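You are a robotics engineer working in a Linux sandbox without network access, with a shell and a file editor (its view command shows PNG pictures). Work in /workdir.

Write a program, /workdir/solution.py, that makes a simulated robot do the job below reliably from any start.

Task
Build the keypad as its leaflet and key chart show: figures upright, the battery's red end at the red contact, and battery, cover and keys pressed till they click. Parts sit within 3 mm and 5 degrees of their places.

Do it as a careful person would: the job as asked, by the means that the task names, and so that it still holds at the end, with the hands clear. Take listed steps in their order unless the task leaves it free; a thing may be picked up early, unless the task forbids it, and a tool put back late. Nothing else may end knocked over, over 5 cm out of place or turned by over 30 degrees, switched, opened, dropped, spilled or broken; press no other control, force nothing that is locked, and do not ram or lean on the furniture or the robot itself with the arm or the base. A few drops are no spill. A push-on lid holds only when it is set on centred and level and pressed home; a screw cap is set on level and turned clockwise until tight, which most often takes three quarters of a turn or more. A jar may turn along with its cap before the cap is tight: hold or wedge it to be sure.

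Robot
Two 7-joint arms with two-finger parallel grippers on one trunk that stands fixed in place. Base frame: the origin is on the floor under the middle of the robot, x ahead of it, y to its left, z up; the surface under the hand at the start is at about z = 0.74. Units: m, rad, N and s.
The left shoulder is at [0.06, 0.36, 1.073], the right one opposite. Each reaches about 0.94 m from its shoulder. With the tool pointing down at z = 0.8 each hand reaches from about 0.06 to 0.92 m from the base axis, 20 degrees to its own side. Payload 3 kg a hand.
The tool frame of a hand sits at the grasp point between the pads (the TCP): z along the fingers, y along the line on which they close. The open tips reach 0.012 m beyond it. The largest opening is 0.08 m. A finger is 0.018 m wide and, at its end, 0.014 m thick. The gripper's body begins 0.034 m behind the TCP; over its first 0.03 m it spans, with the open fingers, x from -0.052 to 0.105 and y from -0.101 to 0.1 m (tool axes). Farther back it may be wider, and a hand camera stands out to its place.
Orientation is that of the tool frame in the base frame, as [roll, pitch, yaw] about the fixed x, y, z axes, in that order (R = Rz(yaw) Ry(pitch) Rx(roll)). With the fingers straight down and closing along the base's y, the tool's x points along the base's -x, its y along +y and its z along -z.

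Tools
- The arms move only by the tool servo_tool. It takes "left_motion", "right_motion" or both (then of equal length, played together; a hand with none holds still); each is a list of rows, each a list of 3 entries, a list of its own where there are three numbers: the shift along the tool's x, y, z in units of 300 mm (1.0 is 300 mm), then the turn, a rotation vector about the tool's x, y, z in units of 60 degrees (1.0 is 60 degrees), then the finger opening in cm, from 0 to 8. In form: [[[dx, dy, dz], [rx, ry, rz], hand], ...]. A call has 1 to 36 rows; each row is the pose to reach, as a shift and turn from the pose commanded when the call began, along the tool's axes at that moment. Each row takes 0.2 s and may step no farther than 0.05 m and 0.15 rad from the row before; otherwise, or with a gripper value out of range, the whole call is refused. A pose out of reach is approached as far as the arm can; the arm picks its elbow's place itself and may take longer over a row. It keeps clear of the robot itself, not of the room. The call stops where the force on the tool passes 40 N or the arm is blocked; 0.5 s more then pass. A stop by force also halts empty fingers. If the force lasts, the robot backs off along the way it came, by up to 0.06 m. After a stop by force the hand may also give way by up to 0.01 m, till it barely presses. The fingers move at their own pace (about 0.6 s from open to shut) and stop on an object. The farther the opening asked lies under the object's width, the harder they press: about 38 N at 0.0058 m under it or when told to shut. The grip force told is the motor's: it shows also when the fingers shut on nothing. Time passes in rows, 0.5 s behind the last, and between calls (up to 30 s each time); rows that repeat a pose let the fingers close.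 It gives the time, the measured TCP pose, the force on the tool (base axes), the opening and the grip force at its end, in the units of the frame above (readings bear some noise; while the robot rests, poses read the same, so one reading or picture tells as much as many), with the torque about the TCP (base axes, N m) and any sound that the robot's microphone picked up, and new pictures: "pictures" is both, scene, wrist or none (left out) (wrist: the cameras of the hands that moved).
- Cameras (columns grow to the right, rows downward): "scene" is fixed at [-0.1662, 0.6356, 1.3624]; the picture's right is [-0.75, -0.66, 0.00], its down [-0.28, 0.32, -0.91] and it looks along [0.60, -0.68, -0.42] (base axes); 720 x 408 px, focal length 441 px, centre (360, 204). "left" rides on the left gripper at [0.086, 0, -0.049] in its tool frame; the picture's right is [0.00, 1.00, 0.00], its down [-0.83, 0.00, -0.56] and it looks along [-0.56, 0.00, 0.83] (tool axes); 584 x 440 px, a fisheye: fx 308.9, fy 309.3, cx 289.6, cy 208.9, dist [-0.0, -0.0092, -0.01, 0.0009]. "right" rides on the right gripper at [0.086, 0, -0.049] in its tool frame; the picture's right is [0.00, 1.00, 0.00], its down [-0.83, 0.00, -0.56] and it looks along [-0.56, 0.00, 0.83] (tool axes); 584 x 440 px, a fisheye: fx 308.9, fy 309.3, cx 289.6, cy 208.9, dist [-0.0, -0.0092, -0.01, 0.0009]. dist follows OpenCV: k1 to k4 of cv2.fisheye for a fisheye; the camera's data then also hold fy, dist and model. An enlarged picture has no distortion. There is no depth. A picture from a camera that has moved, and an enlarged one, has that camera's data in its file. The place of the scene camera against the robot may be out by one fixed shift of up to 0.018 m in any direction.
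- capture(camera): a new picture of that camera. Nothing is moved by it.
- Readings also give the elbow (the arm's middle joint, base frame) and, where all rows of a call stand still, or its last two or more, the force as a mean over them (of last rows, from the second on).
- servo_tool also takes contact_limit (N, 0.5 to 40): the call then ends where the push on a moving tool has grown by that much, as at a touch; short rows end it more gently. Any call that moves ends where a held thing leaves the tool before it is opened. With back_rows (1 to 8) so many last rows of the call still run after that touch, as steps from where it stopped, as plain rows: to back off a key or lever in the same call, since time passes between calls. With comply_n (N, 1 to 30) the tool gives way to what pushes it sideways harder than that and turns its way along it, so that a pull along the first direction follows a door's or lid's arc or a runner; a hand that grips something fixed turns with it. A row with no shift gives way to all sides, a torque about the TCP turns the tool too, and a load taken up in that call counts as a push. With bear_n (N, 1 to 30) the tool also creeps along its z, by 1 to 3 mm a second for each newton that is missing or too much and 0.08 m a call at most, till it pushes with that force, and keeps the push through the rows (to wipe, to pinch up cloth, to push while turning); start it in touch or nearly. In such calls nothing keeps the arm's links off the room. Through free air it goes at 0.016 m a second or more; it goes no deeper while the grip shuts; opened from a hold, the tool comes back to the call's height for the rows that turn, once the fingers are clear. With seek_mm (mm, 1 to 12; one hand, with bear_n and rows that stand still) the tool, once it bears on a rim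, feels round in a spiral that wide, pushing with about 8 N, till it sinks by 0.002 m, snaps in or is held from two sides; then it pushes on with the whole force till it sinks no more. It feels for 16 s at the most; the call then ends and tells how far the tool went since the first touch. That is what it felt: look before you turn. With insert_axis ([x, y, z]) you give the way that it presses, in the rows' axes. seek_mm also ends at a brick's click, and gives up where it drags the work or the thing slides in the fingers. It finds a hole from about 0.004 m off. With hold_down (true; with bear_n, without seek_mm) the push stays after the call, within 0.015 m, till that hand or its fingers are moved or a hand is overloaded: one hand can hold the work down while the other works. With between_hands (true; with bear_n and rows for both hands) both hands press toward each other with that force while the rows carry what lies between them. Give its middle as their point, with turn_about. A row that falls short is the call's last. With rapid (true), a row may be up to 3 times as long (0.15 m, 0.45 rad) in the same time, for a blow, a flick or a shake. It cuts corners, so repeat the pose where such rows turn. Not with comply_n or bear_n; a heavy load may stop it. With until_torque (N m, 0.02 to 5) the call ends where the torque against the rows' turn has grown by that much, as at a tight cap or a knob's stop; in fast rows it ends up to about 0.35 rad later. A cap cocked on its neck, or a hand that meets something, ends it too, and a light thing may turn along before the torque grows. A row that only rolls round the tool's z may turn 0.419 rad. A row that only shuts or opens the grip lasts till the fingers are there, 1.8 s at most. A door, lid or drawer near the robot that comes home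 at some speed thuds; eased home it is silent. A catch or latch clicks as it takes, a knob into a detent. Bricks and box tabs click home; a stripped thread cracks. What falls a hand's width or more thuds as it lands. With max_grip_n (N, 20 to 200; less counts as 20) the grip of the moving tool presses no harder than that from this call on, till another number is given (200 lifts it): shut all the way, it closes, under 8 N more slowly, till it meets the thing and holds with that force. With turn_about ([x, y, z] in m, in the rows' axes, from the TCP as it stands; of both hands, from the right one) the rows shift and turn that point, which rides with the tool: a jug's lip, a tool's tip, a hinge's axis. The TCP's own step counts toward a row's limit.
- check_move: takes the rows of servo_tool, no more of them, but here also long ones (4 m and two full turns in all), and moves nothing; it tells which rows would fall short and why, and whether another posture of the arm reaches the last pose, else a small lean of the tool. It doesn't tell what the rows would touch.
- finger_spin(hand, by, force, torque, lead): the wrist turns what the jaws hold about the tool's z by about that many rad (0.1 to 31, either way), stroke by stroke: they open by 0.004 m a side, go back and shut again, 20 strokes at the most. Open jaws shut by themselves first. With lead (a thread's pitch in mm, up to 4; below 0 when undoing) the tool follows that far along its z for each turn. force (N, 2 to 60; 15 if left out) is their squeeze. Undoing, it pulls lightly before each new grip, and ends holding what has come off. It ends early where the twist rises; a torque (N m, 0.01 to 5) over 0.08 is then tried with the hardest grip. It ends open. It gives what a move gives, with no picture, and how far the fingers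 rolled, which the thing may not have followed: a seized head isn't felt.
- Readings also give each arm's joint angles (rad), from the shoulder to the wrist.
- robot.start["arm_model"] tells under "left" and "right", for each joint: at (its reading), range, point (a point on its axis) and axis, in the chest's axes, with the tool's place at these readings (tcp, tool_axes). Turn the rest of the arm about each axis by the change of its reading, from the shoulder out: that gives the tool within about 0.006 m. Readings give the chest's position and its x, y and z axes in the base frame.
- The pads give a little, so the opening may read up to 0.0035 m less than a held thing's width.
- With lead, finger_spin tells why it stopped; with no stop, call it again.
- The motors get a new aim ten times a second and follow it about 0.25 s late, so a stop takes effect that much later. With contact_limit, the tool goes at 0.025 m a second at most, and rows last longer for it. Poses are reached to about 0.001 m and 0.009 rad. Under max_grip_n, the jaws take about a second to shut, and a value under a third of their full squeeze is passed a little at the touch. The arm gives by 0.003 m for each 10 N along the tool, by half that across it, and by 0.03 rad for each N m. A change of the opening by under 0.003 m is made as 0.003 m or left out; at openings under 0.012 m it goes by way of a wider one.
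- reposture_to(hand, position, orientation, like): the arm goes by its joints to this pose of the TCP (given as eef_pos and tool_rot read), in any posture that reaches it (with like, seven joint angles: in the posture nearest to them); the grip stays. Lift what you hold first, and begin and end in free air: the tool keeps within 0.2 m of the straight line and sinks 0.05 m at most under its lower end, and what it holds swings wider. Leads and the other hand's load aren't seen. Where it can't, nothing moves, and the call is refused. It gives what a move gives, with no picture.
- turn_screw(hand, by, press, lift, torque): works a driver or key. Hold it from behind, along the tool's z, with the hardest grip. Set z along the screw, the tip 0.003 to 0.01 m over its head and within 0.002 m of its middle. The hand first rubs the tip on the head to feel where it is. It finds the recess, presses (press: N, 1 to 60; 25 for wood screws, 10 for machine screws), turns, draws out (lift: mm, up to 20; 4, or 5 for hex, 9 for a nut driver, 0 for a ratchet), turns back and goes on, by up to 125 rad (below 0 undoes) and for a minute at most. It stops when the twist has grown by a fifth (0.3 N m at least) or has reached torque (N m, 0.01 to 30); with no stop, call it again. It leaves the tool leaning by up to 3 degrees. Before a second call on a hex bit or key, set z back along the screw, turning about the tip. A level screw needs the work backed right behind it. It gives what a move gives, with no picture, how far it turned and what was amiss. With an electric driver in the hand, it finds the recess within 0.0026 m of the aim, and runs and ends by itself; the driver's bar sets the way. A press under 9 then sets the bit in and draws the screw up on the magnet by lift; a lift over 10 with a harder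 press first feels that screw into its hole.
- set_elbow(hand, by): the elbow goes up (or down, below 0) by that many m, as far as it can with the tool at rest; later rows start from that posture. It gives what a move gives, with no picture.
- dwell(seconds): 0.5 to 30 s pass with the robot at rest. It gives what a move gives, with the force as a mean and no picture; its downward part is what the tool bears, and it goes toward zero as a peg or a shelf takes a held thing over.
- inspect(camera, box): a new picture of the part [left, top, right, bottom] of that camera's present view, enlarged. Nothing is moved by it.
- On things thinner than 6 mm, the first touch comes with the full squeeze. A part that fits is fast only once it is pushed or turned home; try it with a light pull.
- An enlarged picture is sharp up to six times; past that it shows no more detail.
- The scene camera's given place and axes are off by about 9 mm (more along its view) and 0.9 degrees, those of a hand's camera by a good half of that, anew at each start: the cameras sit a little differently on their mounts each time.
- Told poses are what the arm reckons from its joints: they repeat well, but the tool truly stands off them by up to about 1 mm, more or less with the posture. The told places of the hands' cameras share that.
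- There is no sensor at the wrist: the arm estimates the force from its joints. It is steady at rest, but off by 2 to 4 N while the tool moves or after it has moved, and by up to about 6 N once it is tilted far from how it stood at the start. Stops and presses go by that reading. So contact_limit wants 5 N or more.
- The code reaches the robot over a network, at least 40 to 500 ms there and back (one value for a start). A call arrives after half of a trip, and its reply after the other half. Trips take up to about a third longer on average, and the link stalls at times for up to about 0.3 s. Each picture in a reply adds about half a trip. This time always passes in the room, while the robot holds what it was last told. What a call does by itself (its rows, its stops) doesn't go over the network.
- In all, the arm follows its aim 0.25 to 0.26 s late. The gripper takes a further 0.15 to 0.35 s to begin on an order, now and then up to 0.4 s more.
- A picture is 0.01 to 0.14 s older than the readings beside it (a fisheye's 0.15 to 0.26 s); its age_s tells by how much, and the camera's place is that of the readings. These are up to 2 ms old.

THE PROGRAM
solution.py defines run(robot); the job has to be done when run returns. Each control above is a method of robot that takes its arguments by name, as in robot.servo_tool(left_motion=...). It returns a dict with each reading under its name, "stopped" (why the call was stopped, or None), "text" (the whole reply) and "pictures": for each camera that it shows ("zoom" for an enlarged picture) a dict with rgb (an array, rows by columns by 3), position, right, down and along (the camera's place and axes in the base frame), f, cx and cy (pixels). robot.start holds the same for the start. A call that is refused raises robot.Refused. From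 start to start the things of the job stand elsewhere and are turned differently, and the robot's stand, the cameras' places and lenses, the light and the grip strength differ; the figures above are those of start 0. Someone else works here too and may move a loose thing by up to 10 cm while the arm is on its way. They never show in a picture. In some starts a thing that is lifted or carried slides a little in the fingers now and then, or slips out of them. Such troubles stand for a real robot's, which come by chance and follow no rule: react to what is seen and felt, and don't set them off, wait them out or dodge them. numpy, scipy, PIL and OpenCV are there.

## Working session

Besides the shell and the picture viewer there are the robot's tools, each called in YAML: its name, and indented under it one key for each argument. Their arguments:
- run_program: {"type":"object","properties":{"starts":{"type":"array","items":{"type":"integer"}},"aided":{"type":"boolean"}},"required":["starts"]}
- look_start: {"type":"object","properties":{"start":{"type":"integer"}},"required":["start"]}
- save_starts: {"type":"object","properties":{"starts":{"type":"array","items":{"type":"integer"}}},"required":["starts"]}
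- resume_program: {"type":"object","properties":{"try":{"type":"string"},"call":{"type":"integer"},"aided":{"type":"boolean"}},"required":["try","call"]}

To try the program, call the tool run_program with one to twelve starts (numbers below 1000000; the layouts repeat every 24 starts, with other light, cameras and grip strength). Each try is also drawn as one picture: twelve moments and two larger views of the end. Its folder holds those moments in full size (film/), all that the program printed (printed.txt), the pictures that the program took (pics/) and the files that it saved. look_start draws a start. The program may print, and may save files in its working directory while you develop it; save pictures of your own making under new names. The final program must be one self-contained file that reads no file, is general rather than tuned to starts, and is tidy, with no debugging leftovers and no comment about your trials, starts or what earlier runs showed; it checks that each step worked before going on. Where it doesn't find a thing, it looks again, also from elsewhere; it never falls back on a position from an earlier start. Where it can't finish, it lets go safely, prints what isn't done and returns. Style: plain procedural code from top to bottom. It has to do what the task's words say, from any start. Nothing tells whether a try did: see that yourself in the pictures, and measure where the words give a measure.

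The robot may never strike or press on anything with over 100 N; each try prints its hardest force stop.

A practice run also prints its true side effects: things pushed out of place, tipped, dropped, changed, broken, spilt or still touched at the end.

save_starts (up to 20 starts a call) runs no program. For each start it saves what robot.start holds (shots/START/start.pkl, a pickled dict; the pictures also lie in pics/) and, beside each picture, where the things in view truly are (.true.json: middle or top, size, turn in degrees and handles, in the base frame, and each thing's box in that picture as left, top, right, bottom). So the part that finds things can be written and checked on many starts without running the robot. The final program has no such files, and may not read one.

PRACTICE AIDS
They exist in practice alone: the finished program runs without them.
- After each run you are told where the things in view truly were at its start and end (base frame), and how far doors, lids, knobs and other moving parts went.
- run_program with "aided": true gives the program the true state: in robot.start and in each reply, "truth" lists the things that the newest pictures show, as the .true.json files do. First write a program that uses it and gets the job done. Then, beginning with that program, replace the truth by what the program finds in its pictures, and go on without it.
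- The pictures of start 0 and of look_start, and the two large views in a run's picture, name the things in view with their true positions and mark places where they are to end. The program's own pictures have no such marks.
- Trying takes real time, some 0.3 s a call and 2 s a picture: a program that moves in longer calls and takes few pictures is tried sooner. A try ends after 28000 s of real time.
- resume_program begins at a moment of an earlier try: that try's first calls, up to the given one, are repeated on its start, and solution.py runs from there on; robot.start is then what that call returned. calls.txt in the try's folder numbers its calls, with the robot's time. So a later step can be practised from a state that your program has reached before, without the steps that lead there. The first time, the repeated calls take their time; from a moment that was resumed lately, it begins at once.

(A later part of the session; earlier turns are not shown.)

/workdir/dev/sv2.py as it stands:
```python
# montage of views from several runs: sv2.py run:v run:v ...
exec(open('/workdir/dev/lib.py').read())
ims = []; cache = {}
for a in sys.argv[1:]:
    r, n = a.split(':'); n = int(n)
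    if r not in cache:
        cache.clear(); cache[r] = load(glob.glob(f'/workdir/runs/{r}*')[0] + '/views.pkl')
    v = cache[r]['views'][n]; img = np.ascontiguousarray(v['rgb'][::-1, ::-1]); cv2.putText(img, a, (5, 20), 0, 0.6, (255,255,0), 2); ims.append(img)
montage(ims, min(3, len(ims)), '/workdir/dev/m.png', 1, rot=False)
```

View /workdir/dev/m.png

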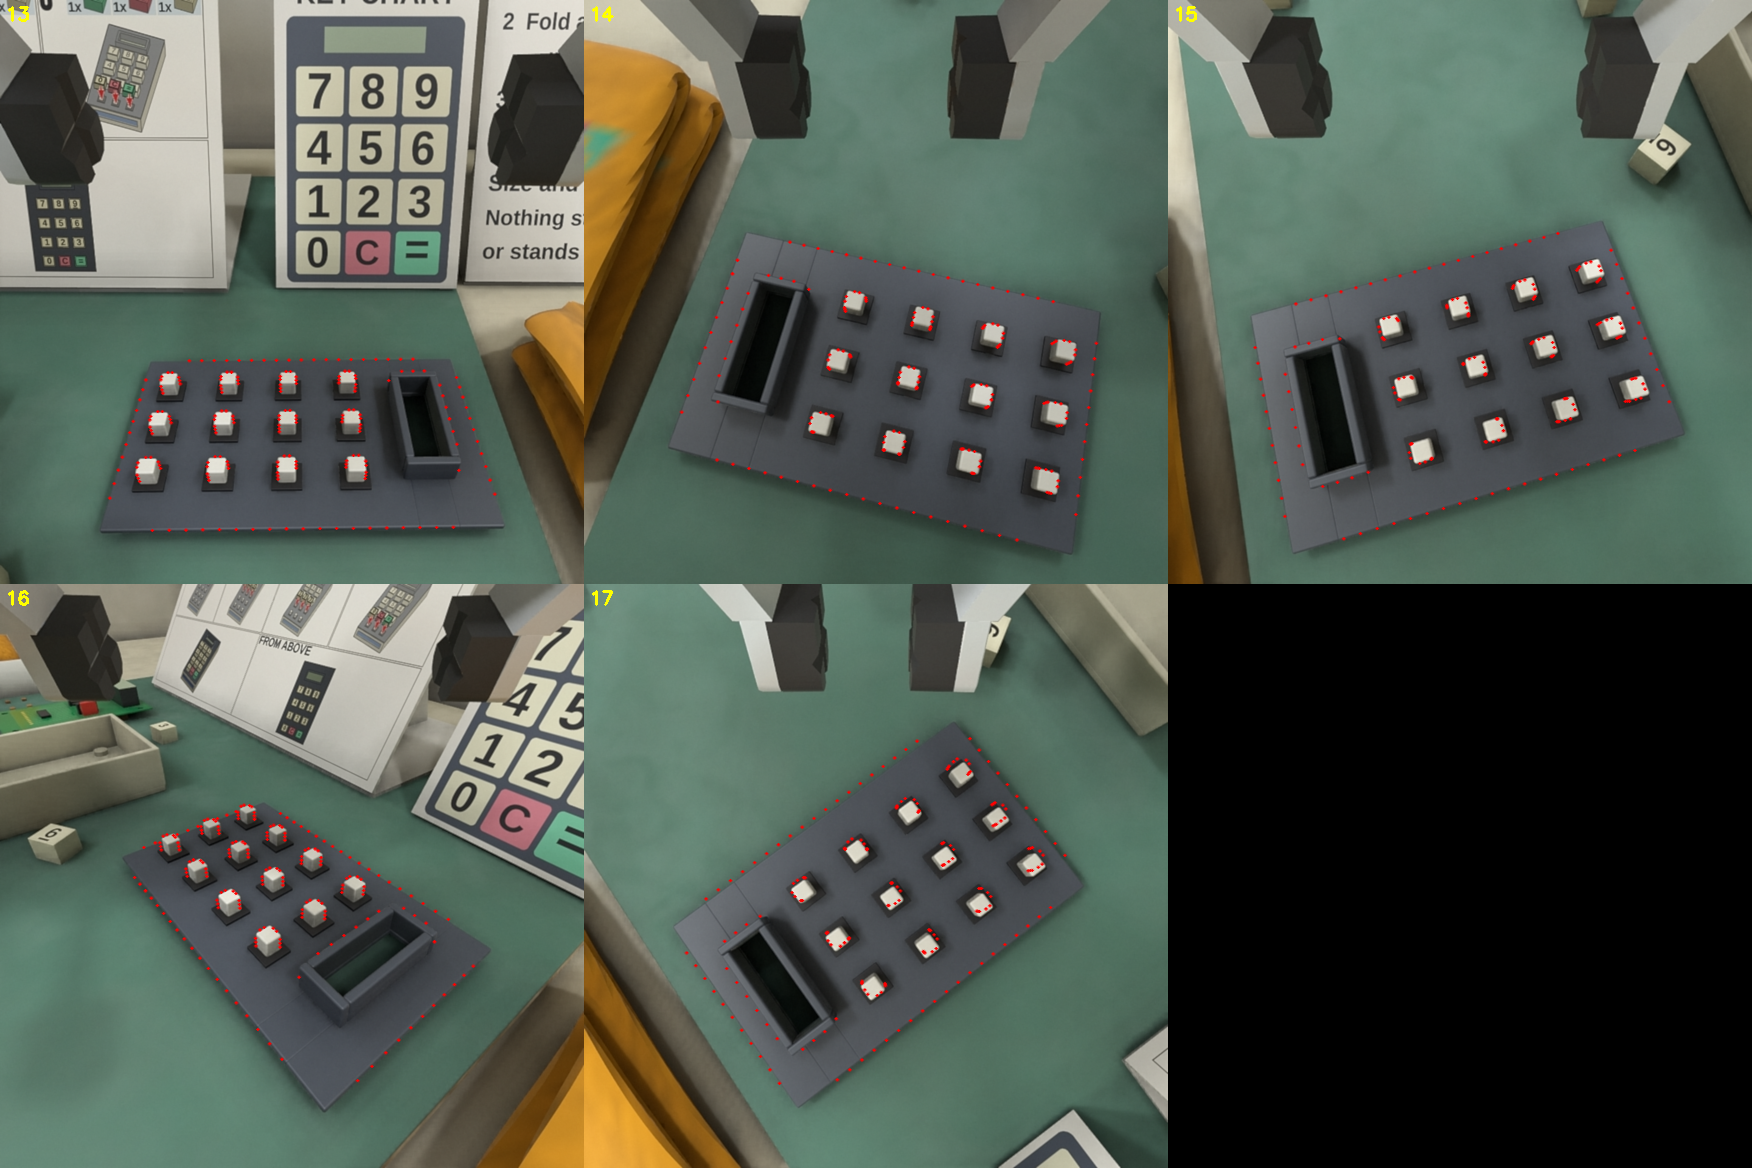

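run_program:
  starts: [100,101,102,103,104,105,106,107,108,109,110,111]
  aided: true

```text
start 100: the program ran to its end; ended at 1008 s after 587 calls; force stops 0; side effects: none; picture: runs/040_start100/film.png
truly, at the start (base frame, m): circuit board middle [0.816, 0.175, 0.77], turned -90.0 degrees; battery cell middle [0.583, 0.343, 0.752], turned 60.0 degrees; keypad cover middle [0.815, -0.165, 0.76], turned -90.0 degrees; seven key cap middle [0.568, 0.167, 0.756], turned -55.0 degrees; eight key cap middle [0.653, -0.126, 0.756], turned -2.0 degrees; nine key cap middle [0.572, -0.177, 0.756], turned 91.0 degrees; four key cap middle [0.583, -0.12, 0.756], turned -64.0 degrees; five key cap middle [0.871, 0.085, 0.756], turned 60.0 degrees; six key cap middle [0.747, -0.268, 0.756], turned 133.0 degrees; one key cap middle [0.765, 0.105, 0.756], turned -6.0 degrees; two key cap middle [0.576, -0.083, 0.756], turned -170.0 degrees; three key cap middle [0.873, -0.066, 0.756], turned -109.0 degrees; zero key cap middle [0.658, -0.091, 0.756], turned 80.0 degrees; clear key cap middle [0.729, 0.284, 0.756], turned 147.0 degrees; total key cap middle [0.606, -0.006, 0.756], turned -67.0 degrees; peg middle [0.62, 0.37, 0.746], turned -6.0 degrees
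truly, at the end (base frame, m): circuit board middle [0.742, 0.005, 0.771], turned -90.0 degrees; battery cell middle [0.753, 0.005, 0.771], turned -90.0 degrees; keypad cover middle [0.74, 0.005, 0.79], turned -90.0 degrees; seven key cap middle [0.764, 0.032, 0.798], turned -90.0 degrees; eight key cap middle [0.764, 0.005, 0.799], turned -90.0 degrees; nine key cap middle [0.764, -0.022, 0.798], turned -90.0 degrees; four key cap middle [0.733, 0.032, 0.798], turned -90.0 degrees; five key cap middle [0.733, 0.005, 0.798], turned -91.0 degrees; six key cap middle [0.733, -0.022, 0.798], turned -91.0 degrees; one key cap middle [0.702, 0.032, 0.799], turned -91.0 degrees; two key cap middle [0.702, 0.005, 0.798], turned -93.0 degrees; three key cap middle [0.702, -0.022, 0.798], turned -90.0 degrees; zero key cap middle [0.671, 0.032, 0.798], turned -92.0 degrees; clear key cap middle [0.671, 0.005, 0.798], turned -90.0 degrees; total key cap middle [0.671, -0.022, 0.798], turned -90.0 degrees; peg middle [0.62, 0.435, 0.746], turned 8.0 degrees
The keypad is built.
built 16 real 1154 views 113 {'servo': (465, 877), 'inspe': (113, 155), 'set_e': (9, 11)} swivel 59 cpu 70

start 101: the program ran to its end; ended at 1190 s after 703 calls; force stops 0; side effects: none; picture: runs/040_start101/film.png
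truly, at the start (base frame, m): circuit board middle [0.816, 0.125, 0.77], turned -90.0 degrees; battery cell middle [0.67, 0.13, 0.756], turned 101.0 degrees; keypad cover middle [0.834, -0.214, 0.76], turned -105.0 degrees; seven key cap middle [0.625, -0.092, 0.756], turned 20.0 degrees; eight key cap middle [0.596, -0.046, 0.756], turned 55.0 degrees; nine key cap middle [0.717, 0.037, 0.756], turned 116.0 degrees; four key cap middle [0.708, -0.185, 0.756], turned 135.0 degrees; five key cap middle [0.825, 0.237, 0.756], turned -103.0 degrees; six key cap middle [0.823, -0.335, 0.756], turned -98.0 degrees; one key cap middle [0.657, -0.131, 0.756], turned -169.0 degrees; two key cap middle [0.593, 0.099, 0.756], turned 46.0 degrees; three key cap middle [0.587, -0.33, 0.756], turned -29.0 degrees; zero key cap middle [0.866, -0.084, 0.756], turned 141.0 degrees; clear key cap middle [0.653, 0.253, 0.756], turned -23.0 degrees; total key cap middle [0.629, 0.069, 0.756], turned 95.0 degrees; peg middle [0.62, -0.42, 0.746], turned 5.0 degrees
truly, at the end (base frame, m): circuit board middle [0.742, -0.045, 0.771], turned -90.0 degrees; battery cell middle [0.753, -0.045, 0.77], turned -90.0 degrees; keypad cover middle [0.74, -0.045, 0.79], turned -90.0 degrees; seven key cap middle [0.764, -0.018, 0.798], turned -89.0 degrees; eight key cap middle [0.764, -0.045, 0.798], turned -91.0 degrees; nine key cap middle [0.764, -0.072, 0.798], turned -90.0 degrees; four key cap middle [0.733, -0.018, 0.798], turned -90.0 degrees; five key cap middle [0.733, -0.045, 0.798], turned -90.0 degrees; six key cap middle [0.733, -0.072, 0.798], turned -90.0 degrees; one key cap middle [0.702, -0.018, 0.798], turned -90.0 degrees; two key cap middle [0.702, -0.045, 0.798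], turned -90.0 degrees; three key cap middle [0.702, -0.072, 0.798], turned -90.0 degrees; zero key cap middle [0.671, -0.018, 0.798], turned -90.0 degrees; clear key cap middle [0.671, -0.045, 0.798], turned -91.0 degrees; total key cap middle [0.671, -0.072, 0.798], turned -89.0 degrees; peg middle [0.62, -0.42, 0.746], turned 5.0 degrees
[  95    212s]  !! board slipped out of the left hand sc [] v35
[ 171    365s]     SLID battery [-0.34  0.32  4.29] tilt 4 open 12.6 seen [2.77 0.33 2.04]
[ 179    374s]     SLID battery [-0.97  0.68  4.49] tilt 4 open 12.6 seen [0.18 0.36 3.53]
[ 183    378s]     SLID battery [-0.48  0.11  4.39] tilt 4 open 12.6 seen [0.12 0.31 3.61]
[ 187    382s]     SLID battery [-0.96  0.97  3.88] tilt 4 open 12.6 seen [0.   0.27 3.74]
[ 222    451s]  !! cover slipped out of the right hand sc [] v60
[ 634   1061s]     SLID = [ 1.13 -0.19 -2.35] tilt 2 open 19.3 seen [ 1.99 -0.09 -2.53]
[ 641   1068s]  !! = cannot be lined up sc [] v134
The keypad is built.
built 16 real 1317 views 150 {'servo': (547, 980), 'inspe': (150, 187), 'set_e': (6, 6)} swivel 56 cpu 103

start 102: the program ran to its end; ended at 869 s after 506 calls; force stops 0; side effects: none; picture: runs/040_start102/film.png
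truly, at the start (base frame, m): circuit board middle [0.866, 0.325, 0.77], turned -90.0 degrees; battery cell middle [0.903, 0.427, 0.756], turned 145.0 degrees; keypad cover middle [0.863, -0.033, 0.76], turned -22.0 degrees; seven key cap middle [0.618, 0.372, 0.756], turned 133.0 degrees; eight key cap middle [0.617, 0.157, 0.756], turned -169.0 degrees; nine key cap middle [0.704, 0.058, 0.756], turned 101.0 degrees; four key cap middle [0.721, -0.06, 0.756], turned 164.0 degrees; five key cap middle [0.665, 0.271, 0.756], turned 90.0 degrees; six key cap middle [0.617, -0.119, 0.756], turned -15.0 degrees; one key cap middle [0.632, 0.331, 0.756], turned 5.0 degrees; two key cap middle [0.757, 0.412, 0.756], turned 101.0 degrees; three key cap middle [0.642, 0.022, 0.756], turned 148.0 degrees; zero key cap middle [0.618, 0.066, 0.756], turned -12.0 degrees; clear key cap middle [0.806, 0.4, 0.756], turned -149.0 degrees; total key cap middle [0.714, 0.34, 0.756], turned -45.0 degrees; peg middle [0.67, -0.22, 0.746], turned 5.0 degrees
truly, at the end (base frame, m): circuit board middle [0.792, 0.154, 0.771], turned -90.0 degrees; battery cell middle [0.803, 0.154, 0.77], turned -90.0 degrees; keypad cover middle [0.79, 0.155, 0.79], turned -90.0 degrees; seven key cap middle [0.814, 0.182, 0.798], turned -89.0 degrees; eight key cap middle [0.815, 0.155, 0.799], turned -90.0 degrees; nine key cap middle [0.814, 0.128, 0.798], turned -90.0 degrees; four key cap middle [0.783, 0.182, 0.798], turned -91.0 degrees; five key cap middle [0.783, 0.155, 0.798], turned -91.0 degrees; six key cap middle [0.783, 0.128, 0.798], turned -89.0 degrees; one key cap middle [0.752, 0.182, 0.798], turned -91.0 degrees; two key cap middle [0.752, 0.155, 0.798], turned -89.0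 degrees; three key cap middle [0.752, 0.128, 0.798], turned -90.0 degrees; zero key cap middle [0.721, 0.182, 0.798], turned -90.0 degrees; clear key cap middle [0.721, 0.155, 0.798], turned -89.0 degrees; total key cap middle [0.721, 0.128, 0.798], turned -90.0 degrees; blue scrap tray middle [0.68, -0.46, 0.751], turned -90.0 degrees
The keypad is built.
built 16 real 1064 views 100 {'servo': (402, 825), 'inspe': (100, 139), 'set_e': (4, 6)} swivel 56 cpu 59

start 103: the program ran to its end; ended at 931 s after 385 calls; force stops 0; side effects: none; picture: runs/040_start103/film.png
truly, at the start (base frame, m): circuit board middle [0.816, 0.225, 0.77], turned -90.0 degrees; battery cell middle [0.899, 0.299, 0.756], turned -157.0 degrees; keypad cover middle [0.846, -0.146, 0.76], turned -14.0 degrees; seven key cap middle [0.569, 0.22, 0.756], turned 92.0 degrees; eight key cap middle [0.632, -0.258, 0.756], turned 82.0 degrees; nine key cap middle [0.745, -0.151, 0.756], turned -77.0 degrees; four key cap middle [0.602, 0.031, 0.756], turned -52.0 degrees; five key cap middle [0.628, 0.251, 0.756], turned -132.0 degrees; six key cap middle [0.612, -0.161, 0.756], turned -50.0 degrees; one key cap middle [0.919, 0.149, 0.756], turned -140.0 degrees; two key cap middle [0.66, 0.31, 0.756], turned -21.0 degrees; three key cap middle [0.683, -0.034, 0.756], turned 37.0 degrees; zero key cap middle [0.599, -0.214, 0.756], turned 53.0 degrees; clear key cap middle [0.57, 0.106, 0.756], turned -81.0 degrees; total key cap middle [0.675, 0.133, 0.756], turned 104.0 degrees; peg middle [0.62, -0.32, 0.746], turned 5.0 degrees
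truly, at the end (base frame, m): circuit board middle [0.741, 0.055, 0.771], turned -90.0 degrees; battery cell middle [0.92, 0.356, 0.756], turned -146.0 degrees; keypad cover middle [0.846, -0.146, 0.76], turned -14.0 degrees; seven key cap middle [0.569, 0.22, 0.756], turned 92.0 degrees; eight key cap middle [0.632, -0.258, 0.756], turned 82.0 degrees; nine key cap middle [0.745, -0.151, 0.756], turned -77.0 degrees; four key cap middle [0.602, 0.031, 0.756], turned -52.0 degrees; five key cap middle [0.628, 0.251, 0.756], turned -132.0 degrees; six key cap middle [0.612, -0.161, 0.756], turned -50.0 degrees; one key cap middle [0.919, 0.149, 0.756], turned -140.0 degrees; two key cap middle [0.66, 0.31, 0.756], turned -21.0 degrees; three key cap middle [0.683, -0.034, 0.756], turned 37.0 degrees; zero key cap middle [0.599, -0.214, 0.756], turned 53.0 degrees; clear key cap middle [0.57, 0.106, 0.756], turned -81.0 degrees; total key cap middle [0.675, 0.133, 0.756], turned 104.0 degrees; peg middle [0.62, -0.32, 0.746], turned 5.0 degrees
stopped by hook
[ 121    260s]  !! the fingers did not shut on battery sc [] v39
[ 154    334s]  !! no way to grip battery sc [] v52
[ 190    428s]  !! no way to grip battery sc [] v66
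[ 224    515s]  !! no way to grip battery sc [] v80
[ 254    590s]  !! no way to grip battery sc [] v93
[ 289    684s]  !! no way to grip battery sc [] v107
[ 320    762s]  !! no way to grip battery sc [] v120
[ 350    838s]  !! no way to grip battery sc [] v133
[ 385    931s]  !! no way to grip battery sc [] v147
built 2 real 1080 views 148 {'servo': (228, 648), 'inspe': (148, 196), 'set_e': (9, 9)} swivel 57 cpu 184

start 104: the program ran to its end; ended at 1084 s after 576 calls; force stops 0; side effects: none; picture: runs/040_start104/film.png
truly, at the start (base frame, m): circuit board middle [0.816, 0.275, 0.77], turned -90.0 degrees; battery cell middle [0.58, 0.171, 0.756], turned -29.0 degrees; keypad cover middle [0.819, -0.044, 0.76], turned -77.0 degrees; seven key cap middle [0.632, 0.24, 0.756], turned 94.0 degrees; eight key cap middle [0.603, -0.128, 0.756], turned 105.0 degrees; nine key cap middle [0.693, 0.191, 0.756], turned -61.0 degrees; four key cap middle [0.704, -0.136, 0.756], turned -175.0 degrees; five key cap middle [0.776, 0.193, 0.756], turned -91.0 degrees; six key cap middle [0.643, -0.153, 0.756], turned -152.0 degrees; one key cap middle [0.827, 0.197, 0.756], turned 47.0 degrees; two key cap middle [0.811, 0.376, 0.756], turned -88.0 degrees; three key cap middle [0.571, -0.08, 0.756], turned 54.0 degrees; zero key cap middle [0.807, -0.154, 0.756], turned -157.0 degrees; clear key cap middle [0.565, 0.256, 0.756], turned 26.0 degrees; total key cap middle [0.592, 0.319, 0.756], turned -33.0 degrees; peg middle [0.62, -0.27, 0.746], turned 5.0 degrees
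truly, at the end (base frame, m): circuit board middle [0.741, 0.104, 0.771], turned -90.0 degrees; battery cell middle [0.753, 0.104, 0.77], turned -90.0 degrees; keypad cover middle [0.74, 0.104, 0.79], turned -90.0 degrees; seven key cap middle [0.764, 0.131, 0.798], turned -91.0 degrees; eight key cap middle [0.764, 0.104, 0.798], turned -90.0 degrees; nine key cap middle [0.765, 0.077, 0.799], turned -90.0 degrees; four key cap middle [0.733, 0.131, 0.798], turned -90.0 degrees; five key cap middle [0.733, 0.104, 0.798], turned -92.0 degrees; six key cap middle [0.733, 0.077, 0.798], turned -90.0 degrees; one key cap middle [0.702, 0.131, 0.798], turned -90.0 degrees; two key cap middle [0.702, 0.104, 0.798], turned -89.0 degrees; three key cap middle [0.702, 0.077, 0.798], turned -90.0 degrees; zero key cap middle [0.671, 0.132, 0.798], turned -90.0 degrees; clear key cap middle [0.671, 0.105, 0.798], turned -90.0 degrees; total key cap middle [0.671, 0.078, 0.798], turned -91.0 degrees; peg middle [0.62, 0.47, 0.746], turned -6.0 degrees
[ 182    392s]  !! the fingers did not shut on 7 sc [] v49
[ 245    522s]  !! 8 slipped out of the left hand sc [] v64
[ 483    926s]     SLID 3 [-0.2   0.24  2.63] tilt 0 open 18.9 seen [0.39 0.69 1.71]
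[ 491    935s]     SLID 3 [-0.58  0.94  2.44] tilt 1 open 18.9 seen [0.34 0.71 1.78]
[ 513    978s]     SLID 0 [-0.72  0.74  2.59] tilt 1 open 18.9 seen [0.22 0.48 1.81]
The keypad is built.
built 16 real 1200 views 124 {'servo': (447, 907), 'inspe': (124, 178), 'set_e': (5, 5)} swivel 36 cpu 78

start 105: the program ran to its end; ended at 988 s after 555 calls; force stops 0; side effects: none; picture: runs/040_start105/film.png
truly, at the start (base frame, m): circuit board middle [0.816, 0.325, 0.77], turned -90.0 degrees; battery cell middle [0.621, 0.262, 0.756], turned -154.0 degrees; keypad cover middle [0.792, -0.034, 0.76], turned 7.0 degrees; seven key cap middle [0.919, 0.261, 0.756], turned -178.0 degrees; eight key cap middle [0.681, 0.295, 0.756], turned -111.0 degrees; nine key cap middle [0.667, 0.067, 0.756], turned -6.0 degrees; four key cap middle [0.573, 0.02, 0.756], turned 43.0 degrees; five key cap middle [0.664, 0.412, 0.756], turned -96.0 degrees; six key cap middle [0.625, -0.044, 0.756], turned -34.0 degrees; one key cap middle [0.749, 0.409, 0.756], turned 157.0 degrees; two key cap middle [0.567, 0.353, 0.756], turned -111.0 degrees; three key cap middle [0.599, -0.151, 0.756], turned 12.0 degrees; zero key cap middle [0.572, -0.088, 0.756], turned -82.0 degrees; clear key cap middle [0.867, 0.451, 0.756], turned 48.0 degrees; total key cap middle [0.802, 0.232, 0.756], turned 151.0 degrees; peg middle [0.62, 0.52, 0.746], turned -6.0 degrees
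truly, at the end (base frame, m): circuit board middle [0.742, 0.154, 0.771], turned -90.0 degrees; battery cell middle [0.753, 0.154, 0.771], turned -90.0 degrees; keypad cover middle [0.74, 0.155, 0.79], turned -90.0 degrees; seven key cap middle [0.764, 0.182, 0.798], turned -90.0 degrees; eight key cap middle [0.764, 0.155, 0.798], turned -90.0 degrees; nine key cap middle [0.764, 0.128, 0.798], turned -89.0 degrees; four key cap middle [0.733, 0.182, 0.798], turned -90.0 degrees; five key cap middle [0.733, 0.155, 0.798], turned -90.0 degrees; six key cap middle [0.733, 0.128, 0.798], turned -91.0 degrees; one key cap middle [0.702, 0.182, 0.798], turned -90.0 degrees; two key cap middle [0.702, 0.155, 0.798], turned -90.0 degrees; three key cap middle [0.702, 0.128, 0.798], turned -90.0 degrees; zero key cap middle [0.671, 0.182, 0.798], turned -90.0 degrees; clear key cap middle [0.671, 0.155, 0.798], turned -90.0 degrees; total key cap middle [0.671, 0.128, 0.798], turned -90.0 degrees; peg middle [0.62, 0.52, 0.746], turned -6.0 degrees
[ 191    401s]  !! the fingers did not shut on 7 sc [] v49
[ 370    702s]     SLID 6 [ 0.66 -1.53  0.41] tilt 10 open 19.2 seen [ 0.33 -0.39  0.45]
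[ 372    704s]     SLID 6 [ 0.08 -1.27  0.66] tilt 4 open 19.2 seen [ 0.1  -0.31  0.08]
The keypad is built.
built 16 real 1120 views 114 {'servo': (433, 850), 'inspe': (114, 157), 'set_e': (8, 12)} swivel 45 cpu 77

start 106: the program ran to its end; ended at 983 s after 534 calls; force stops 0; side effects: none; picture: runs/040_start106/film.png
truly, at the start (base frame, m): circuit board middle [0.816, 0.225, 0.77], turned -90.0 degrees; battery cell middle [0.909, 0.133, 0.756], turned -90.0 degrees; keypad cover middle [0.815, -0.115, 0.76], turned -90.0 degrees; seven key cap middle [0.9, 0.293, 0.756], turned 93.0 degrees; eight key cap middle [0.574, -0.052, 0.756], turned -146.0 degrees; nine key cap middle [0.624, -0.027, 0.756], turned 45.0 degrees; four key cap middle [0.634, -0.131, 0.756], turned -127.0 degrees; five key cap middle [0.748, 0.314, 0.756], turned 20.0 degrees; six key cap middle [0.659, -0.223, 0.756], turned 113.0 degrees; one key cap middle [0.712, 0.249, 0.756], turned 176.0 degrees; two key cap middle [0.611, 0.085, 0.756], turned -96.0 degrees; three key cap middle [0.835, -0.192, 0.756], turned 122.0 degrees; zero key cap middle [0.571, -0.171, 0.756], turned 6.0 degrees; clear key cap middle [0.568, 0.097, 0.756], turned -74.0 degrees; total key cap middle [0.594, 0.041, 0.756], turned -88.0 degrees; peg middle [0.62, 0.42, 0.746], turned -6.0 degrees
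truly, at the end (base frame, m): circuit board middle [0.742, 0.054, 0.771], turned -90.0 degrees; keypad cover middle [0.74, 0.055, 0.79], turned -90.0 degrees; seven key cap middle [0.764, 0.082, 0.799], turned -93.0 degrees; eight key cap middle [0.764, 0.055, 0.798], turned -90.0 degrees; nine key cap middle [0.764, 0.028, 0.799], turned -90.0 degrees; four key cap middle [0.733, 0.082, 0.798], turned -90.0 degrees; five key cap middle [0.733, 0.055, 0.798], turned -90.0 degrees; six key cap middle [0.733, 0.028, 0.798], turned -90.0 degrees; one key cap middle [0.703, 0.082, 0.799], turned -89.0 degrees; two key cap middle [0.702, 0.055, 0.798], turned -91.0 degrees; three key cap middle [0.702, 0.028, 0.798], turned -90.0 degrees; zero key cap middle [0.671, 0.082, 0.798], turned -91.0 degrees; clear key cap middle [0.671, 0.055, 0.798], turned -90.0 degrees; total key cap middle [0.671, 0.028, 0.798], turned -90.0 degrees; peg middle [0.62, 0.42, 0.746], turned -6.0 degrees; peg middle [0.62, 0.485, 0.746], turned 8.0 degrees
The keypad is built.
built 16 real 1135 views 105 {'servo': (424, 864), 'inspe': (105, 160), 'set_e': (5, 8)} swivel 54 cpu 63

start 107: the program ran to its end; ended at 1149 s after 591 calls; force stops 0; side effects: none; picture: runs/040_start107/film.png
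truly, at the start (base frame, m): circuit board middle [0.816, 0.225, 0.77], turned -90.0 degrees; battery cell middle [0.748, 0.136, 0.756], turned -165.0 degrees; keypad cover middle [0.823, -0.161, 0.76], turned -105.0 degrees; seven key cap middle [0.576, 0.088, 0.756], turned 89.0 degrees; eight key cap middle [0.832, -0.025, 0.756], turned -138.0 degrees; nine key cap middle [0.887, -0.05, 0.756], turned -9.0 degrees; four key cap middle [0.585, -0.23, 0.756], turned -49.0 degrees; five key cap middle [0.628, 0.156, 0.756], turned 98.0 degrees; six key cap middle [0.689, -0.077, 0.756], turned 116.0 degrees; one key cap middle [0.568, 0.244, 0.756], turned -131.0 degrees; two key cap middle [0.81, 0.152, 0.756], turned -79.0 degrees; three key cap middle [0.618, 0.08, 0.756], turned -151.0 degrees; zero key cap middle [0.628, -0.225, 0.756], turned -93.0 degrees; clear key cap middle [0.633, 0.197, 0.756], turned 124.0 degrees; total key cap middle [0.576, 0.129, 0.756], turned 167.0 degrees; peg middle [0.62, 0.42, 0.746], turned -6.0 degrees
truly, at the end (base frame, m): circuit board middle [0.742, 0.054, 0.771], turned -90.0 degrees; battery cell middle [0.753, 0.054, 0.77], turned -90.0 degrees; keypad cover middle [0.74, 0.055, 0.79], turned -90.0 degrees; seven key cap middle [0.765, 0.082, 0.799], turned -90.0 degrees; eight key cap middle [0.764, 0.055, 0.798], turned -91.0 degrees; nine key cap middle [0.764, 0.028, 0.798], turned -91.0 degrees; four key cap middle [0.733, 0.082, 0.798], turned -91.0 degrees; five key cap middle [0.733, 0.055, 0.798], turned -90.0 degrees; six key cap middle [0.733, 0.028, 0.798], turned -90.0 degrees; one key cap middle [0.702, 0.082, 0.798], turned -90.0 degrees; two key cap middle [0.702, 0.055, 0.798], turned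 -90.0 degrees; three key cap middle [0.702, 0.028, 0.798], turned -90.0 degrees; zero key cap middle [0.671, 0.082, 0.798], turned -90.0 degrees; clear key cap middle [0.671, 0.055, 0.798], turned -90.0 degrees; total key cap middle [0.671, 0.028, 0.798], turned -89.0 degrees; peg middle [0.62, 0.42, 0.746], turned -6.0 degrees
[ 371    757s]  !! 6 slipped out of the left hand sc [] v75
The keypad is built.
built 16 real 1256 views 116 {'servo': (466, 963), 'inspe': (116, 164), 'set_e': (9, 12)} swivel 71 cpu 78

start 108: the program ran to its end; ended at 985 s after 619 calls; force stops 0; side effects: none; picture: runs/040_start108/film.png
truly, at the start (base frame, m): circuit board middle [0.816, 0.175, 0.77], turned -90.0 degrees; battery cell middle [0.712, 0.259, 0.756], turned -142.0 degrees; keypad cover middle [0.815, -0.165, 0.76], turned -90.0 degrees; seven key cap middle [0.823, 0.264, 0.756], turned -59.0 degrees; eight key cap middle [0.753, -0.076, 0.756], turned -142.0 degrees; nine key cap middle [0.605, 0.034, 0.756], turned 155.0 degrees; four key cap middle [0.8, -0.26, 0.756], turned -48.0 degrees; five key cap middle [0.913, 0.168, 0.756], turned 89.0 degrees; six key cap middle [0.57, -0.142, 0.756], turned -159.0 degrees; one key cap middle [0.607, -0.091, 0.756], turned -168.0 degrees; two key cap middle [0.608, 0.139, 0.756], turned -161.0 degrees; three key cap middle [0.89, -0.062, 0.756], turned -129.0 degrees; zero key cap middle [0.635, -0.135, 0.756], turned -88.0 degrees; clear key cap middle [0.713, 0.142, 0.756], turned 152.0 degrees; total key cap middle [0.589, 0.085, 0.756], turned -30.0 degrees; peg middle [0.62, 0.37, 0.746], turned -6.0 degrees
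truly, at the end (base frame, m): circuit board middle [0.742, 0.004, 0.771], turned -90.0 degrees; battery cell middle [0.753, 0.004, 0.77], turned -90.0 degrees; keypad cover middle [0.74, 0.005, 0.79], turned -90.0 degrees; seven key cap middle [0.764, 0.032, 0.798], turned -89.0 degrees; eight key cap middle [0.764, 0.005, 0.798], turned -90.0 degrees; nine key cap middle [0.764, -0.022, 0.798], turned -90.0 degrees; four key cap middle [0.733, 0.032, 0.798], turned -90.0 degrees; five key cap middle [0.733, 0.005, 0.798], turned -93.0 degrees; six key cap middle [0.733, -0.022, 0.798], turned -90.0 degrees; one key cap middle [0.702, 0.032, 0.798], turned -90.0 degrees; two key cap middle [0.703, 0.005, 0.799], turned -90.0 degrees; three key cap middle [0.702, -0.022, 0.798], turned -91.0 degrees; zero key cap middle [0.671, 0.032, 0.798], turned -90.0 degrees; clear key cap middle [0.671, 0.005, 0.798], turned -90.0 degrees; total key cap middle [0.671, -0.022, 0.798], turned -90.0 degrees; peg middle [0.62, 0.435, 0.746], turned 8.0 degrees
[  93    209s]     SLID board [1.5  1.16 2.95] tilt 1 open 53.5 seen [ 0.18 -0.1   2.67]
[ 101    218s]     SLID board [0.82 1.02 2.23] tilt 1 open 53.5 seen [ 0.89 -0.58  2.32]
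[ 305    531s]  !! 4 slipped out of the right hand sc [] v67
[ 606    966s]     SLID = [0.51 0.01 1.22] tilt 12 open 17.4 seen [-0.15  0.04 -0.81]
The keypad is built.
built 16 real 1189 views 124 {'servo': (492, 911), 'inspe': (124, 163), 'set_e': (3, 4)} swivel 127 cpu 77

start 109: the program ran to its end; ended at 1167 s after 579 calls; force stops 0; side effects: none; picture: runs/040_start109/film.png
truly, at the start (base frame, m): circuit board middle [0.816, 0.325, 0.77], turned -90.0 degrees; battery cell middle [0.606, 0.359, 0.756], turned -156.0 degrees; keypad cover middle [0.831, -0.048, 0.76], turned 138.0 degrees; seven key cap middle [0.696, 0.463, 0.756], turned -150.0 degrees; eight key cap middle [0.701, -0.072, 0.756], turned 116.0 degrees; nine key cap middle [0.906, 0.147, 0.756], turned 22.0 degrees; four key cap middle [0.566, -0.002, 0.756], turned -166.0 degrees; five key cap middle [0.855, 0.244, 0.756], turned 126.0 degrees; six key cap middle [0.625, -0.049, 0.756], turned -73.0 degrees; one key cap middle [0.571, 0.449, 0.756], turned 6.0 degrees; two key cap middle [0.851, 0.456, 0.756], turned 5.0 degrees; three key cap middle [0.867, 0.106, 0.756], turned -27.0 degrees; zero key cap middle [0.582, -0.163, 0.756], turned 85.0 degrees; clear key cap middle [0.613, 0.307, 0.756], turned 172.0 degrees; total key cap middle [0.603, 0.097, 0.756], turned -37.0 degrees; peg middle [0.62, -0.22, 0.746], turned 5.0 degrees
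truly, at the end (base frame, m): circuit board middle [0.742, 0.154, 0.771], turned -90.0 degrees; battery cell middle [0.753, 0.154, 0.77], turned -90.0 degrees; keypad cover middle [0.74, 0.155, 0.79], turned -90.0 degrees; seven key cap middle [0.764, 0.182, 0.798], turned -90.0 degrees; eight key cap middle [0.764, 0.155, 0.798], turned -90.0 degrees; nine key cap middle [0.764, 0.128, 0.798], turned -90.0 degrees; four key cap middle [0.734, 0.181, 0.799], turned -89.0 degrees; five key cap middle [0.733, 0.155, 0.798], turned -90.0 degrees; six key cap middle [0.733, 0.128, 0.798], turned -90.0 degrees; one key cap middle [0.702, 0.182, 0.798], turned -90.0 degrees; two key cap middle [0.702, 0.155, 0.798], turned -89.0 degrees; three key cap middle [0.702, 0.128, 0.798], turned -90.0 degrees; zero key cap middle [0.671, 0.182, 0.798], turned -90.0 degrees; clear key cap middle [0.671, 0.155, 0.798], turned -90.0 degrees; total key cap middle [0.671, 0.128, 0.798], turned -91.0 degrees; blue scrap tray middle [0.63, -0.46, 0.751], turned -90.0 degrees
[ 343    720s]   !! 6 does not lie as it did sc [0.99] v76
The keypad is built.
built 16 real 1287 views 122 {'servo': (450, 974), 'inspe': (122, 173), 'set_e': (7, 9)} swivel 44 cpu 103

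start 110: the program ran to its end; ended at 903 s after 551 calls; force stops 0; side effects: none; picture: runs/040_start110/film.png
truly, at the start (base frame, m): circuit board middle [0.816, 0.125, 0.77], turned -90.0 degrees; battery cell middle [0.597, 0.14, 0.756], turned 93.0 degrees; keypad cover middle [0.796, -0.23, 0.76], turned -10.0 degrees; seven key cap middle [0.706, -0.125, 0.756], turned -76.0 degrees; eight key cap middle [0.888, -0.268, 0.756], turned -121.0 degrees; nine key cap middle [0.607, -0.185, 0.756], turned 3.0 degrees; four key cap middle [0.665, -0.197, 0.756], turned -179.0 degrees; five key cap middle [0.606, 0.264, 0.756], turned 30.0 degrees; six key cap middle [0.574, -0.144, 0.756], turned 156.0 degrees; one key cap middle [0.7, 0.068, 0.756], turned -114.0 degrees; two key cap middle [0.747, 0.22, 0.756], turned 30.0 degrees; three key cap middle [0.903, -0.136, 0.756], turned -46.0 degrees; zero key cap middle [0.65, -0.144, 0.756], turned -138.0 degrees; clear key cap middle [0.642, 0.144, 0.756], turned -172.0 degrees; total key cap middle [0.64, 0.063, 0.756], turned -62.0 degrees; peg middle [0.62, -0.42, 0.746], turned 5.0 degrees
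truly, at the end (base frame, m): circuit board middle [0.741, -0.045, 0.771], turned -90.0 degrees; battery cell middle [0.752, -0.045, 0.771], turned -90.0 degrees; keypad cover middle [0.74, -0.045, 0.79], turned -90.0 degrees; seven key cap middle [0.764, -0.018, 0.798], turned -90.0 degrees; eight key cap middle [0.764, -0.045, 0.798], turned -90.0 degrees; nine key cap middle [0.764, -0.072, 0.799], turned -90.0 degrees; four key cap middle [0.733, -0.018, 0.798], turned -90.0 degrees; five key cap middle [0.733, -0.045, 0.799], turned -88.0 degrees; six key cap middle [0.733, -0.072, 0.798], turned -90.0 degrees; one key cap middle [0.702, -0.018, 0.798], turned -91.0 degrees; two key cap middle [0.702, -0.045, 0.798], turned -90.0 degrees; three key cap middle [0.702, -0.072, 0.798], turned -90.0 degrees; zero key cap middle [0.671, -0.018, 0.798], turned -90.0 degrees; clear key cap middle [0.671, -0.045, 0.798], turned -91.0 degrees; total key cap middle [0.671, -0.072, 0.798], turned -91.0 degrees; peg middle [0.62, -0.42, 0.746], turned 5.0 degrees
[  94    206s]  !! board slipped out of the left hand sc [] v35
The keypad is built.
built 16 real 1090 views 116 {'servo': (430, 822), 'inspe': (116, 155), 'set_e': (5, 6)} swivel 59 cpu 71

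start 111: the program ran to its end; ended at 965 s after 552 calls; force stops 0; side effects: none; picture: runs/040_start111/film.png
truly, at the start (base frame, m): circuit board middle [0.816, 0.325, 0.77], turned -90.0 degrees; battery cell middle [0.697, 0.267, 0.756], turned -4.0 degrees; keypad cover middle [0.815, -0.015, 0.76], turned -90.0 degrees; seven key cap middle [0.589, 0.293, 0.756], turned -31.0 degrees; eight key cap middle [0.788, 0.063, 0.756], turned -132.0 degrees; nine key cap middle [0.715, 0.229, 0.756], turned 6.0 degrees; four key cap middle [0.58, 0.032, 0.756], turned -31.0 degrees; five key cap middle [0.58, 0.482, 0.753], turned 38.0 degrees; six key cap middle [0.657, -0.026, 0.756], turned -20.0 degrees; one key cap middle [0.698, 0.049, 0.756], turned 125.0 degrees; two key cap middle [0.875, 0.443, 0.756], turned 9.0 degrees; three key cap middle [0.607, -0.042, 0.756], turned -36.0 degrees; zero key cap middle [0.876, 0.143, 0.756], turned -162.0 degrees; clear key cap middle [0.744, 0.432, 0.756], turned 19.0 degrees; total key cap middle [0.585, 0.195, 0.756], turned 121.0 degrees; peg middle [0.62, 0.52, 0.746], turned -6.0 degrees
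truly, at the end (base frame, m): circuit board middle [0.742, 0.154, 0.771], turned -90.0 degrees; battery cell middle [0.753, 0.154, 0.771], turned -90.0 degrees; keypad cover middle [0.74, 0.155, 0.79], turned -90.0 degrees; seven key cap middle [0.764, 0.182, 0.798], turned -90.0 degrees; eight key cap middle [0.765, 0.154, 0.799], turned -91.0 degrees; nine key cap middle [0.764, 0.128, 0.798], turned -90.0 degrees; four key cap middle [0.733, 0.182, 0.798], turned -90.0 degrees; five key cap middle [0.733, 0.155, 0.798], turned -90.0 degrees; six key cap middle [0.733, 0.128, 0.798], turned -90.0 degrees; one key cap middle [0.702, 0.182, 0.798], turned -88.0 degrees; two key cap middle [0.702, 0.155, 0.798], turned -90.0 degrees; three key cap middle [0.703, 0.128, 0.799], turned -91.0 degrees; zero key cap middle [0.671, 0.182, 0.798], turned -89.0 degrees; clear key cap middle [0.671, 0.155, 0.798], turned -91.0 degrees; total key cap middle [0.671, 0.128, 0.798], turned -90.0 degrees; blue scrap tray middle [0.63, -0.46, 0.751], turned -90.0 degrees
The keypad is built.
built 16 real 1139 views 108 {'servo': (438, 855), 'inspe': (108, 156), 'set_e': (6, 12)} swivel 58 cpu 76
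```

```bash
cd /workdir; sed -n 20,60p runs/040_start103/log.txt | cut -c1-230; python3 dev/sv2.py 040_start103:39 040_start103:40 040_start103:41 040_start103:50 040_start103:51 040_start103:52; cat dev/t36.py
```

```text
[  84    199s] pick (board, {hand: left, grip: <[55.6 -0.  24.5] [  0. 163.  -0.]>, width: 53.80, opening: 63.80, cost: 0.30})
[  86    203s]  = look_again (left, board) None <[816.3 224.9 760.1] [-0. -0. -0.]>sc [0.55, 0.56] v35err [ 0.3 -0.1  1.1] [-0.1 -0.3 -0. ] tilt 0
[  92    211s] place (left, 53.80)
[  95    219s]  = watch (right, left, <[55.6 -0.2 24.7] [ -0. 164.  -0.]>) 1.27 [ 0.71  0.57 52.58 -0.15 -0.29 -0.25]sc [0.71, 0.89] v36err [1.2 0.6 0.5] [-0.1 -0.3 -0.3] tilt 0
[ 103    228s]  = watch (right, left, <[55.6 -0.2 24.7] [ -0. 164.  -0.]>) 0.62 [-0.22 -0.4  14.39  0.18  0.05  0.11]sc [0.73, 0.94] v37err [0.4 0.4 1.4] [0.1 0.1 0. ] tilt 0
[ 109    239s] = look_at_seat (board, left) None [ 0.   -0.48 -1.21 -0.15 -0.12  0.01]sc [0.92, 0.68, 0.68] v38err [ 0.6 -0.8  0.5] [-0.1 -0.2 -0. ] tilt 0
[ 109    239s] pick (battery, {hand: left, grip: <[-0.  -1.3 10. ] [-118. -118.  -18.]>, width: 14.00, opening: 21.00, cost: 1.52})
[ 112    248s]  = look_again (left, battery) None <[899.6 298.8 757.2] [ -1.   0. -68.]>sc [0.78] v39err [ 0.6 -0.2  1.2] [-0.2  0.6 -0.5] tilt 0
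[ 118    256s]    ~ servo_tool left swivel 57 [-0.05  1.43  0.39  0.62 -0.63  0.91 -2.44] [898. 299. 767.] dt 1
[ 121    260s]  !! the fingers did not shut on battery sc [] v39
Looking again: the fingers did not shut on battery.
[ 124    268s] take_stock (battery)
[ 145    314s]  = locate_big (cover) None <[ 846.3 -146.9  750.2] [ 0. -0. 76.]>sc [0.82] v48err [ 0.3 -0.9  1.2] [ 0.2  0.2 -0.4] tilt 0
[ 147    317s]  = locate_big (case) None <[740.2  54.6 750.5] [ 0.  0. -0.]>sc [0.83] v49err [ 0.2 -0.4  1.5] [ 0.   0.1 -0.2] tilt 0
[ 149    319s]  = locate_big (board) None <[741.5  54.2 760.5] [-0.  0. -0.]>sc [0.8] v50err [ 0.5 -0.8  0.5] [-0.3  0.  -0.1] tilt 0
[ 154    334s]  = examine_battery ([910.  348.  756.9]) <[920.4 355.5 756.6] [ -0.   0. -56.]> sc [0.57] v52 err [ 0.4 -0.5  0.6] [-0.1  0.2 -0.1] tilt 123
[ 154    334s] set_aside (battery)
[ 154    334s]  !! no way to grip battery sc [] v52
Looking again: no way to grip battery.
[ 155    346s] take_stock (battery)
[ 178    399s]  = locate_big (cover) None <[ 846.6 -146.4  750.2] [ 0. -0. 75.]>sc [0.74] v61err [ 0.6 -0.4  1.2] [ 0.2  0.1 -0.5] tilt 0
[ 180    402s]  = locate_big (case) None <[740.1  54.9 750.7] [ 0.  0. -0.]>sc [0.82, 0.82] v62err [ 0.1 -0.1  1.7] [ 0.   0.1 -0.2] tilt 0
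[ 182    405s]  = locate_big (board) None <[741.1  54.4 760.4] [ 0.  0. -0.]>sc [0.79] v63err [ 0.1 -0.6  0.4] [ 0.1  0.1 -0.1] tilt 0
[ 187    420s]  = examine_battery ([910.  348.  756.9]) <[920.5 355.6 756.6] [ -0.   0. -56.]> sc [0.6] v65 err [ 0.5 -0.4  0.6] [-0.1  0.2 -0.1] tilt 123
[ 190    428s]  = examine_key ([ 632.  -252.   757.3]) (8, <[ 632.6 -258.5  757.4] [ -1.   0. 172.]>) sc [0.99, 0.99] v66 err [ 0.6 -0.5  1.4] [-0.2 -0.4 -0. ] tilt 0
[ 190    428s] set_aside (battery)
[ 190    428s]  !! no way to grip battery sc [] v66
Looking again: no way to grip battery.
[ 191    438s] take_stock (battery)
[ 212    486s]  = locate_big (cover) None <[ 846.3 -146.5  750.2] [ 0. -0. 76.]>sc [0.77] v75err [ 0.3 -0.5  1.2] [ 0.1  0.  -0.4] tilt 0
[ 214    489s]  = locate_big (case) None <[740.4  54.9 750.6] [-0.  0. -0.]>sc [0.77, 0.77] v76err [ 0.4 -0.1  1.6] [-0.1  0.1 -0.1] tilt 0
[ 216    492s]  = locate_big (board) None <[741.4  54.4 760.6] [-0. -0. -0.]>sc [0.77] v77err [ 0.4 -0.6  0.6] [-0.1 -0.  -0. ] tilt 0
[ 221    506s]  = examine_battery ([910.  348.  756.9]) <[919.5 355.4 757.5] [ -0.   0. -56.]> sc [0.62] v79 err [-0.5 -0.6  1.5] [-0.3  0.4 -0.1] tilt 123
[ 224    515s]  = examine_key ([ 632.  -252.   757.3]) (8, <[ 632.5 -258.1  757.4] [ -1.   0. 172.]>) sc [0.99, 0.99] v80 err [ 0.5 -0.1  1.4] [-0.3 -0.4 -0.2] tilt 0
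[ 224    515s] set_aside (battery)
[ 224    515s]  !! no way to grip battery sc [] v80
Looking again: no way to grip battery.
[ 225    526s] take_stock (battery)
[ 245    570s]  = locate_big (cover) None <[ 846.3 -146.6  750.2] [ 0. -0. 76.]>sc [0.81] v89err [ 0.3 -0.6  1.2] [ 0.2  0.1 -0.4] tilt 0
[ 247    573s]  = locate_big (case) None <[740.4  54.4 750.5] [ 0.  0. -0.]>sc [0.86] v90err [ 0.4 -0.6  1.5] [ 0.   0.1 -0.1] tilt 0
[ 249    575s]  = locate_big (board) None <[741.6  54.2 760.5] [-0. -0. -0.]>sc [0.79] v91err [ 0.6 -0.8  0.5] [-0.3 -0.  -0.1] tilt 0
exec(open('/workdir/dev/lib.py').read())
np.set_printoptions(precision=2, suppress=True, linewidth=200)
link['chest'] = np.array([0, 0, 1073.]); link['troubles'] = 0
tool = lambda hand: shift(430 + 100 * (hand == 'left'), 440 * SIDE[hand], 1060) @ DOWN
D = load('/workdir/runs/038_start84/views.pkl'); bench.update(D['bench'])
v = D['views'][55]; where.update(v['where']); built[:] = v['built']; name = '3'
print(where[name][:3, 3], bench['level'], [(x, round(float(bench['clutter'][x - 300, 775] - bench['level']))) for x in range(920, 960, 4)])
H = relief(1, where, low=749)
for search in (PLAIN, AWKWARD):
    rows = []
    for (cost, depth, width, pose, grip), hand in product(grips(name, search), HANDS):
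        st = reaching(hand, pose)[1]
        if st < 760:
            pts = carry(pose, hand_skin(width + 5)); d = pts[:, 2] - H[cells(pts)]; k = d.argmin()
            rows.append((st, hand, round(np.arccos(-pose[2, 2]), 2), round(yaw_of(hand, pose)[1], 2), strain(hand, pose), depth, round(width), round(d[k], 1), pts[k].round(), hand_skin(width + 5)[k].round()))
    rows.sort(key=lambda r: r[0]); print(len(rows)); [print(round(r[0]), *r[1:]) for r in rows[:4]]
    ok = [r for r in rows if r[7] > 1.2]; print('free:'); [print(round(r[0]), *r[1:]) for r in ok[:6]]
```

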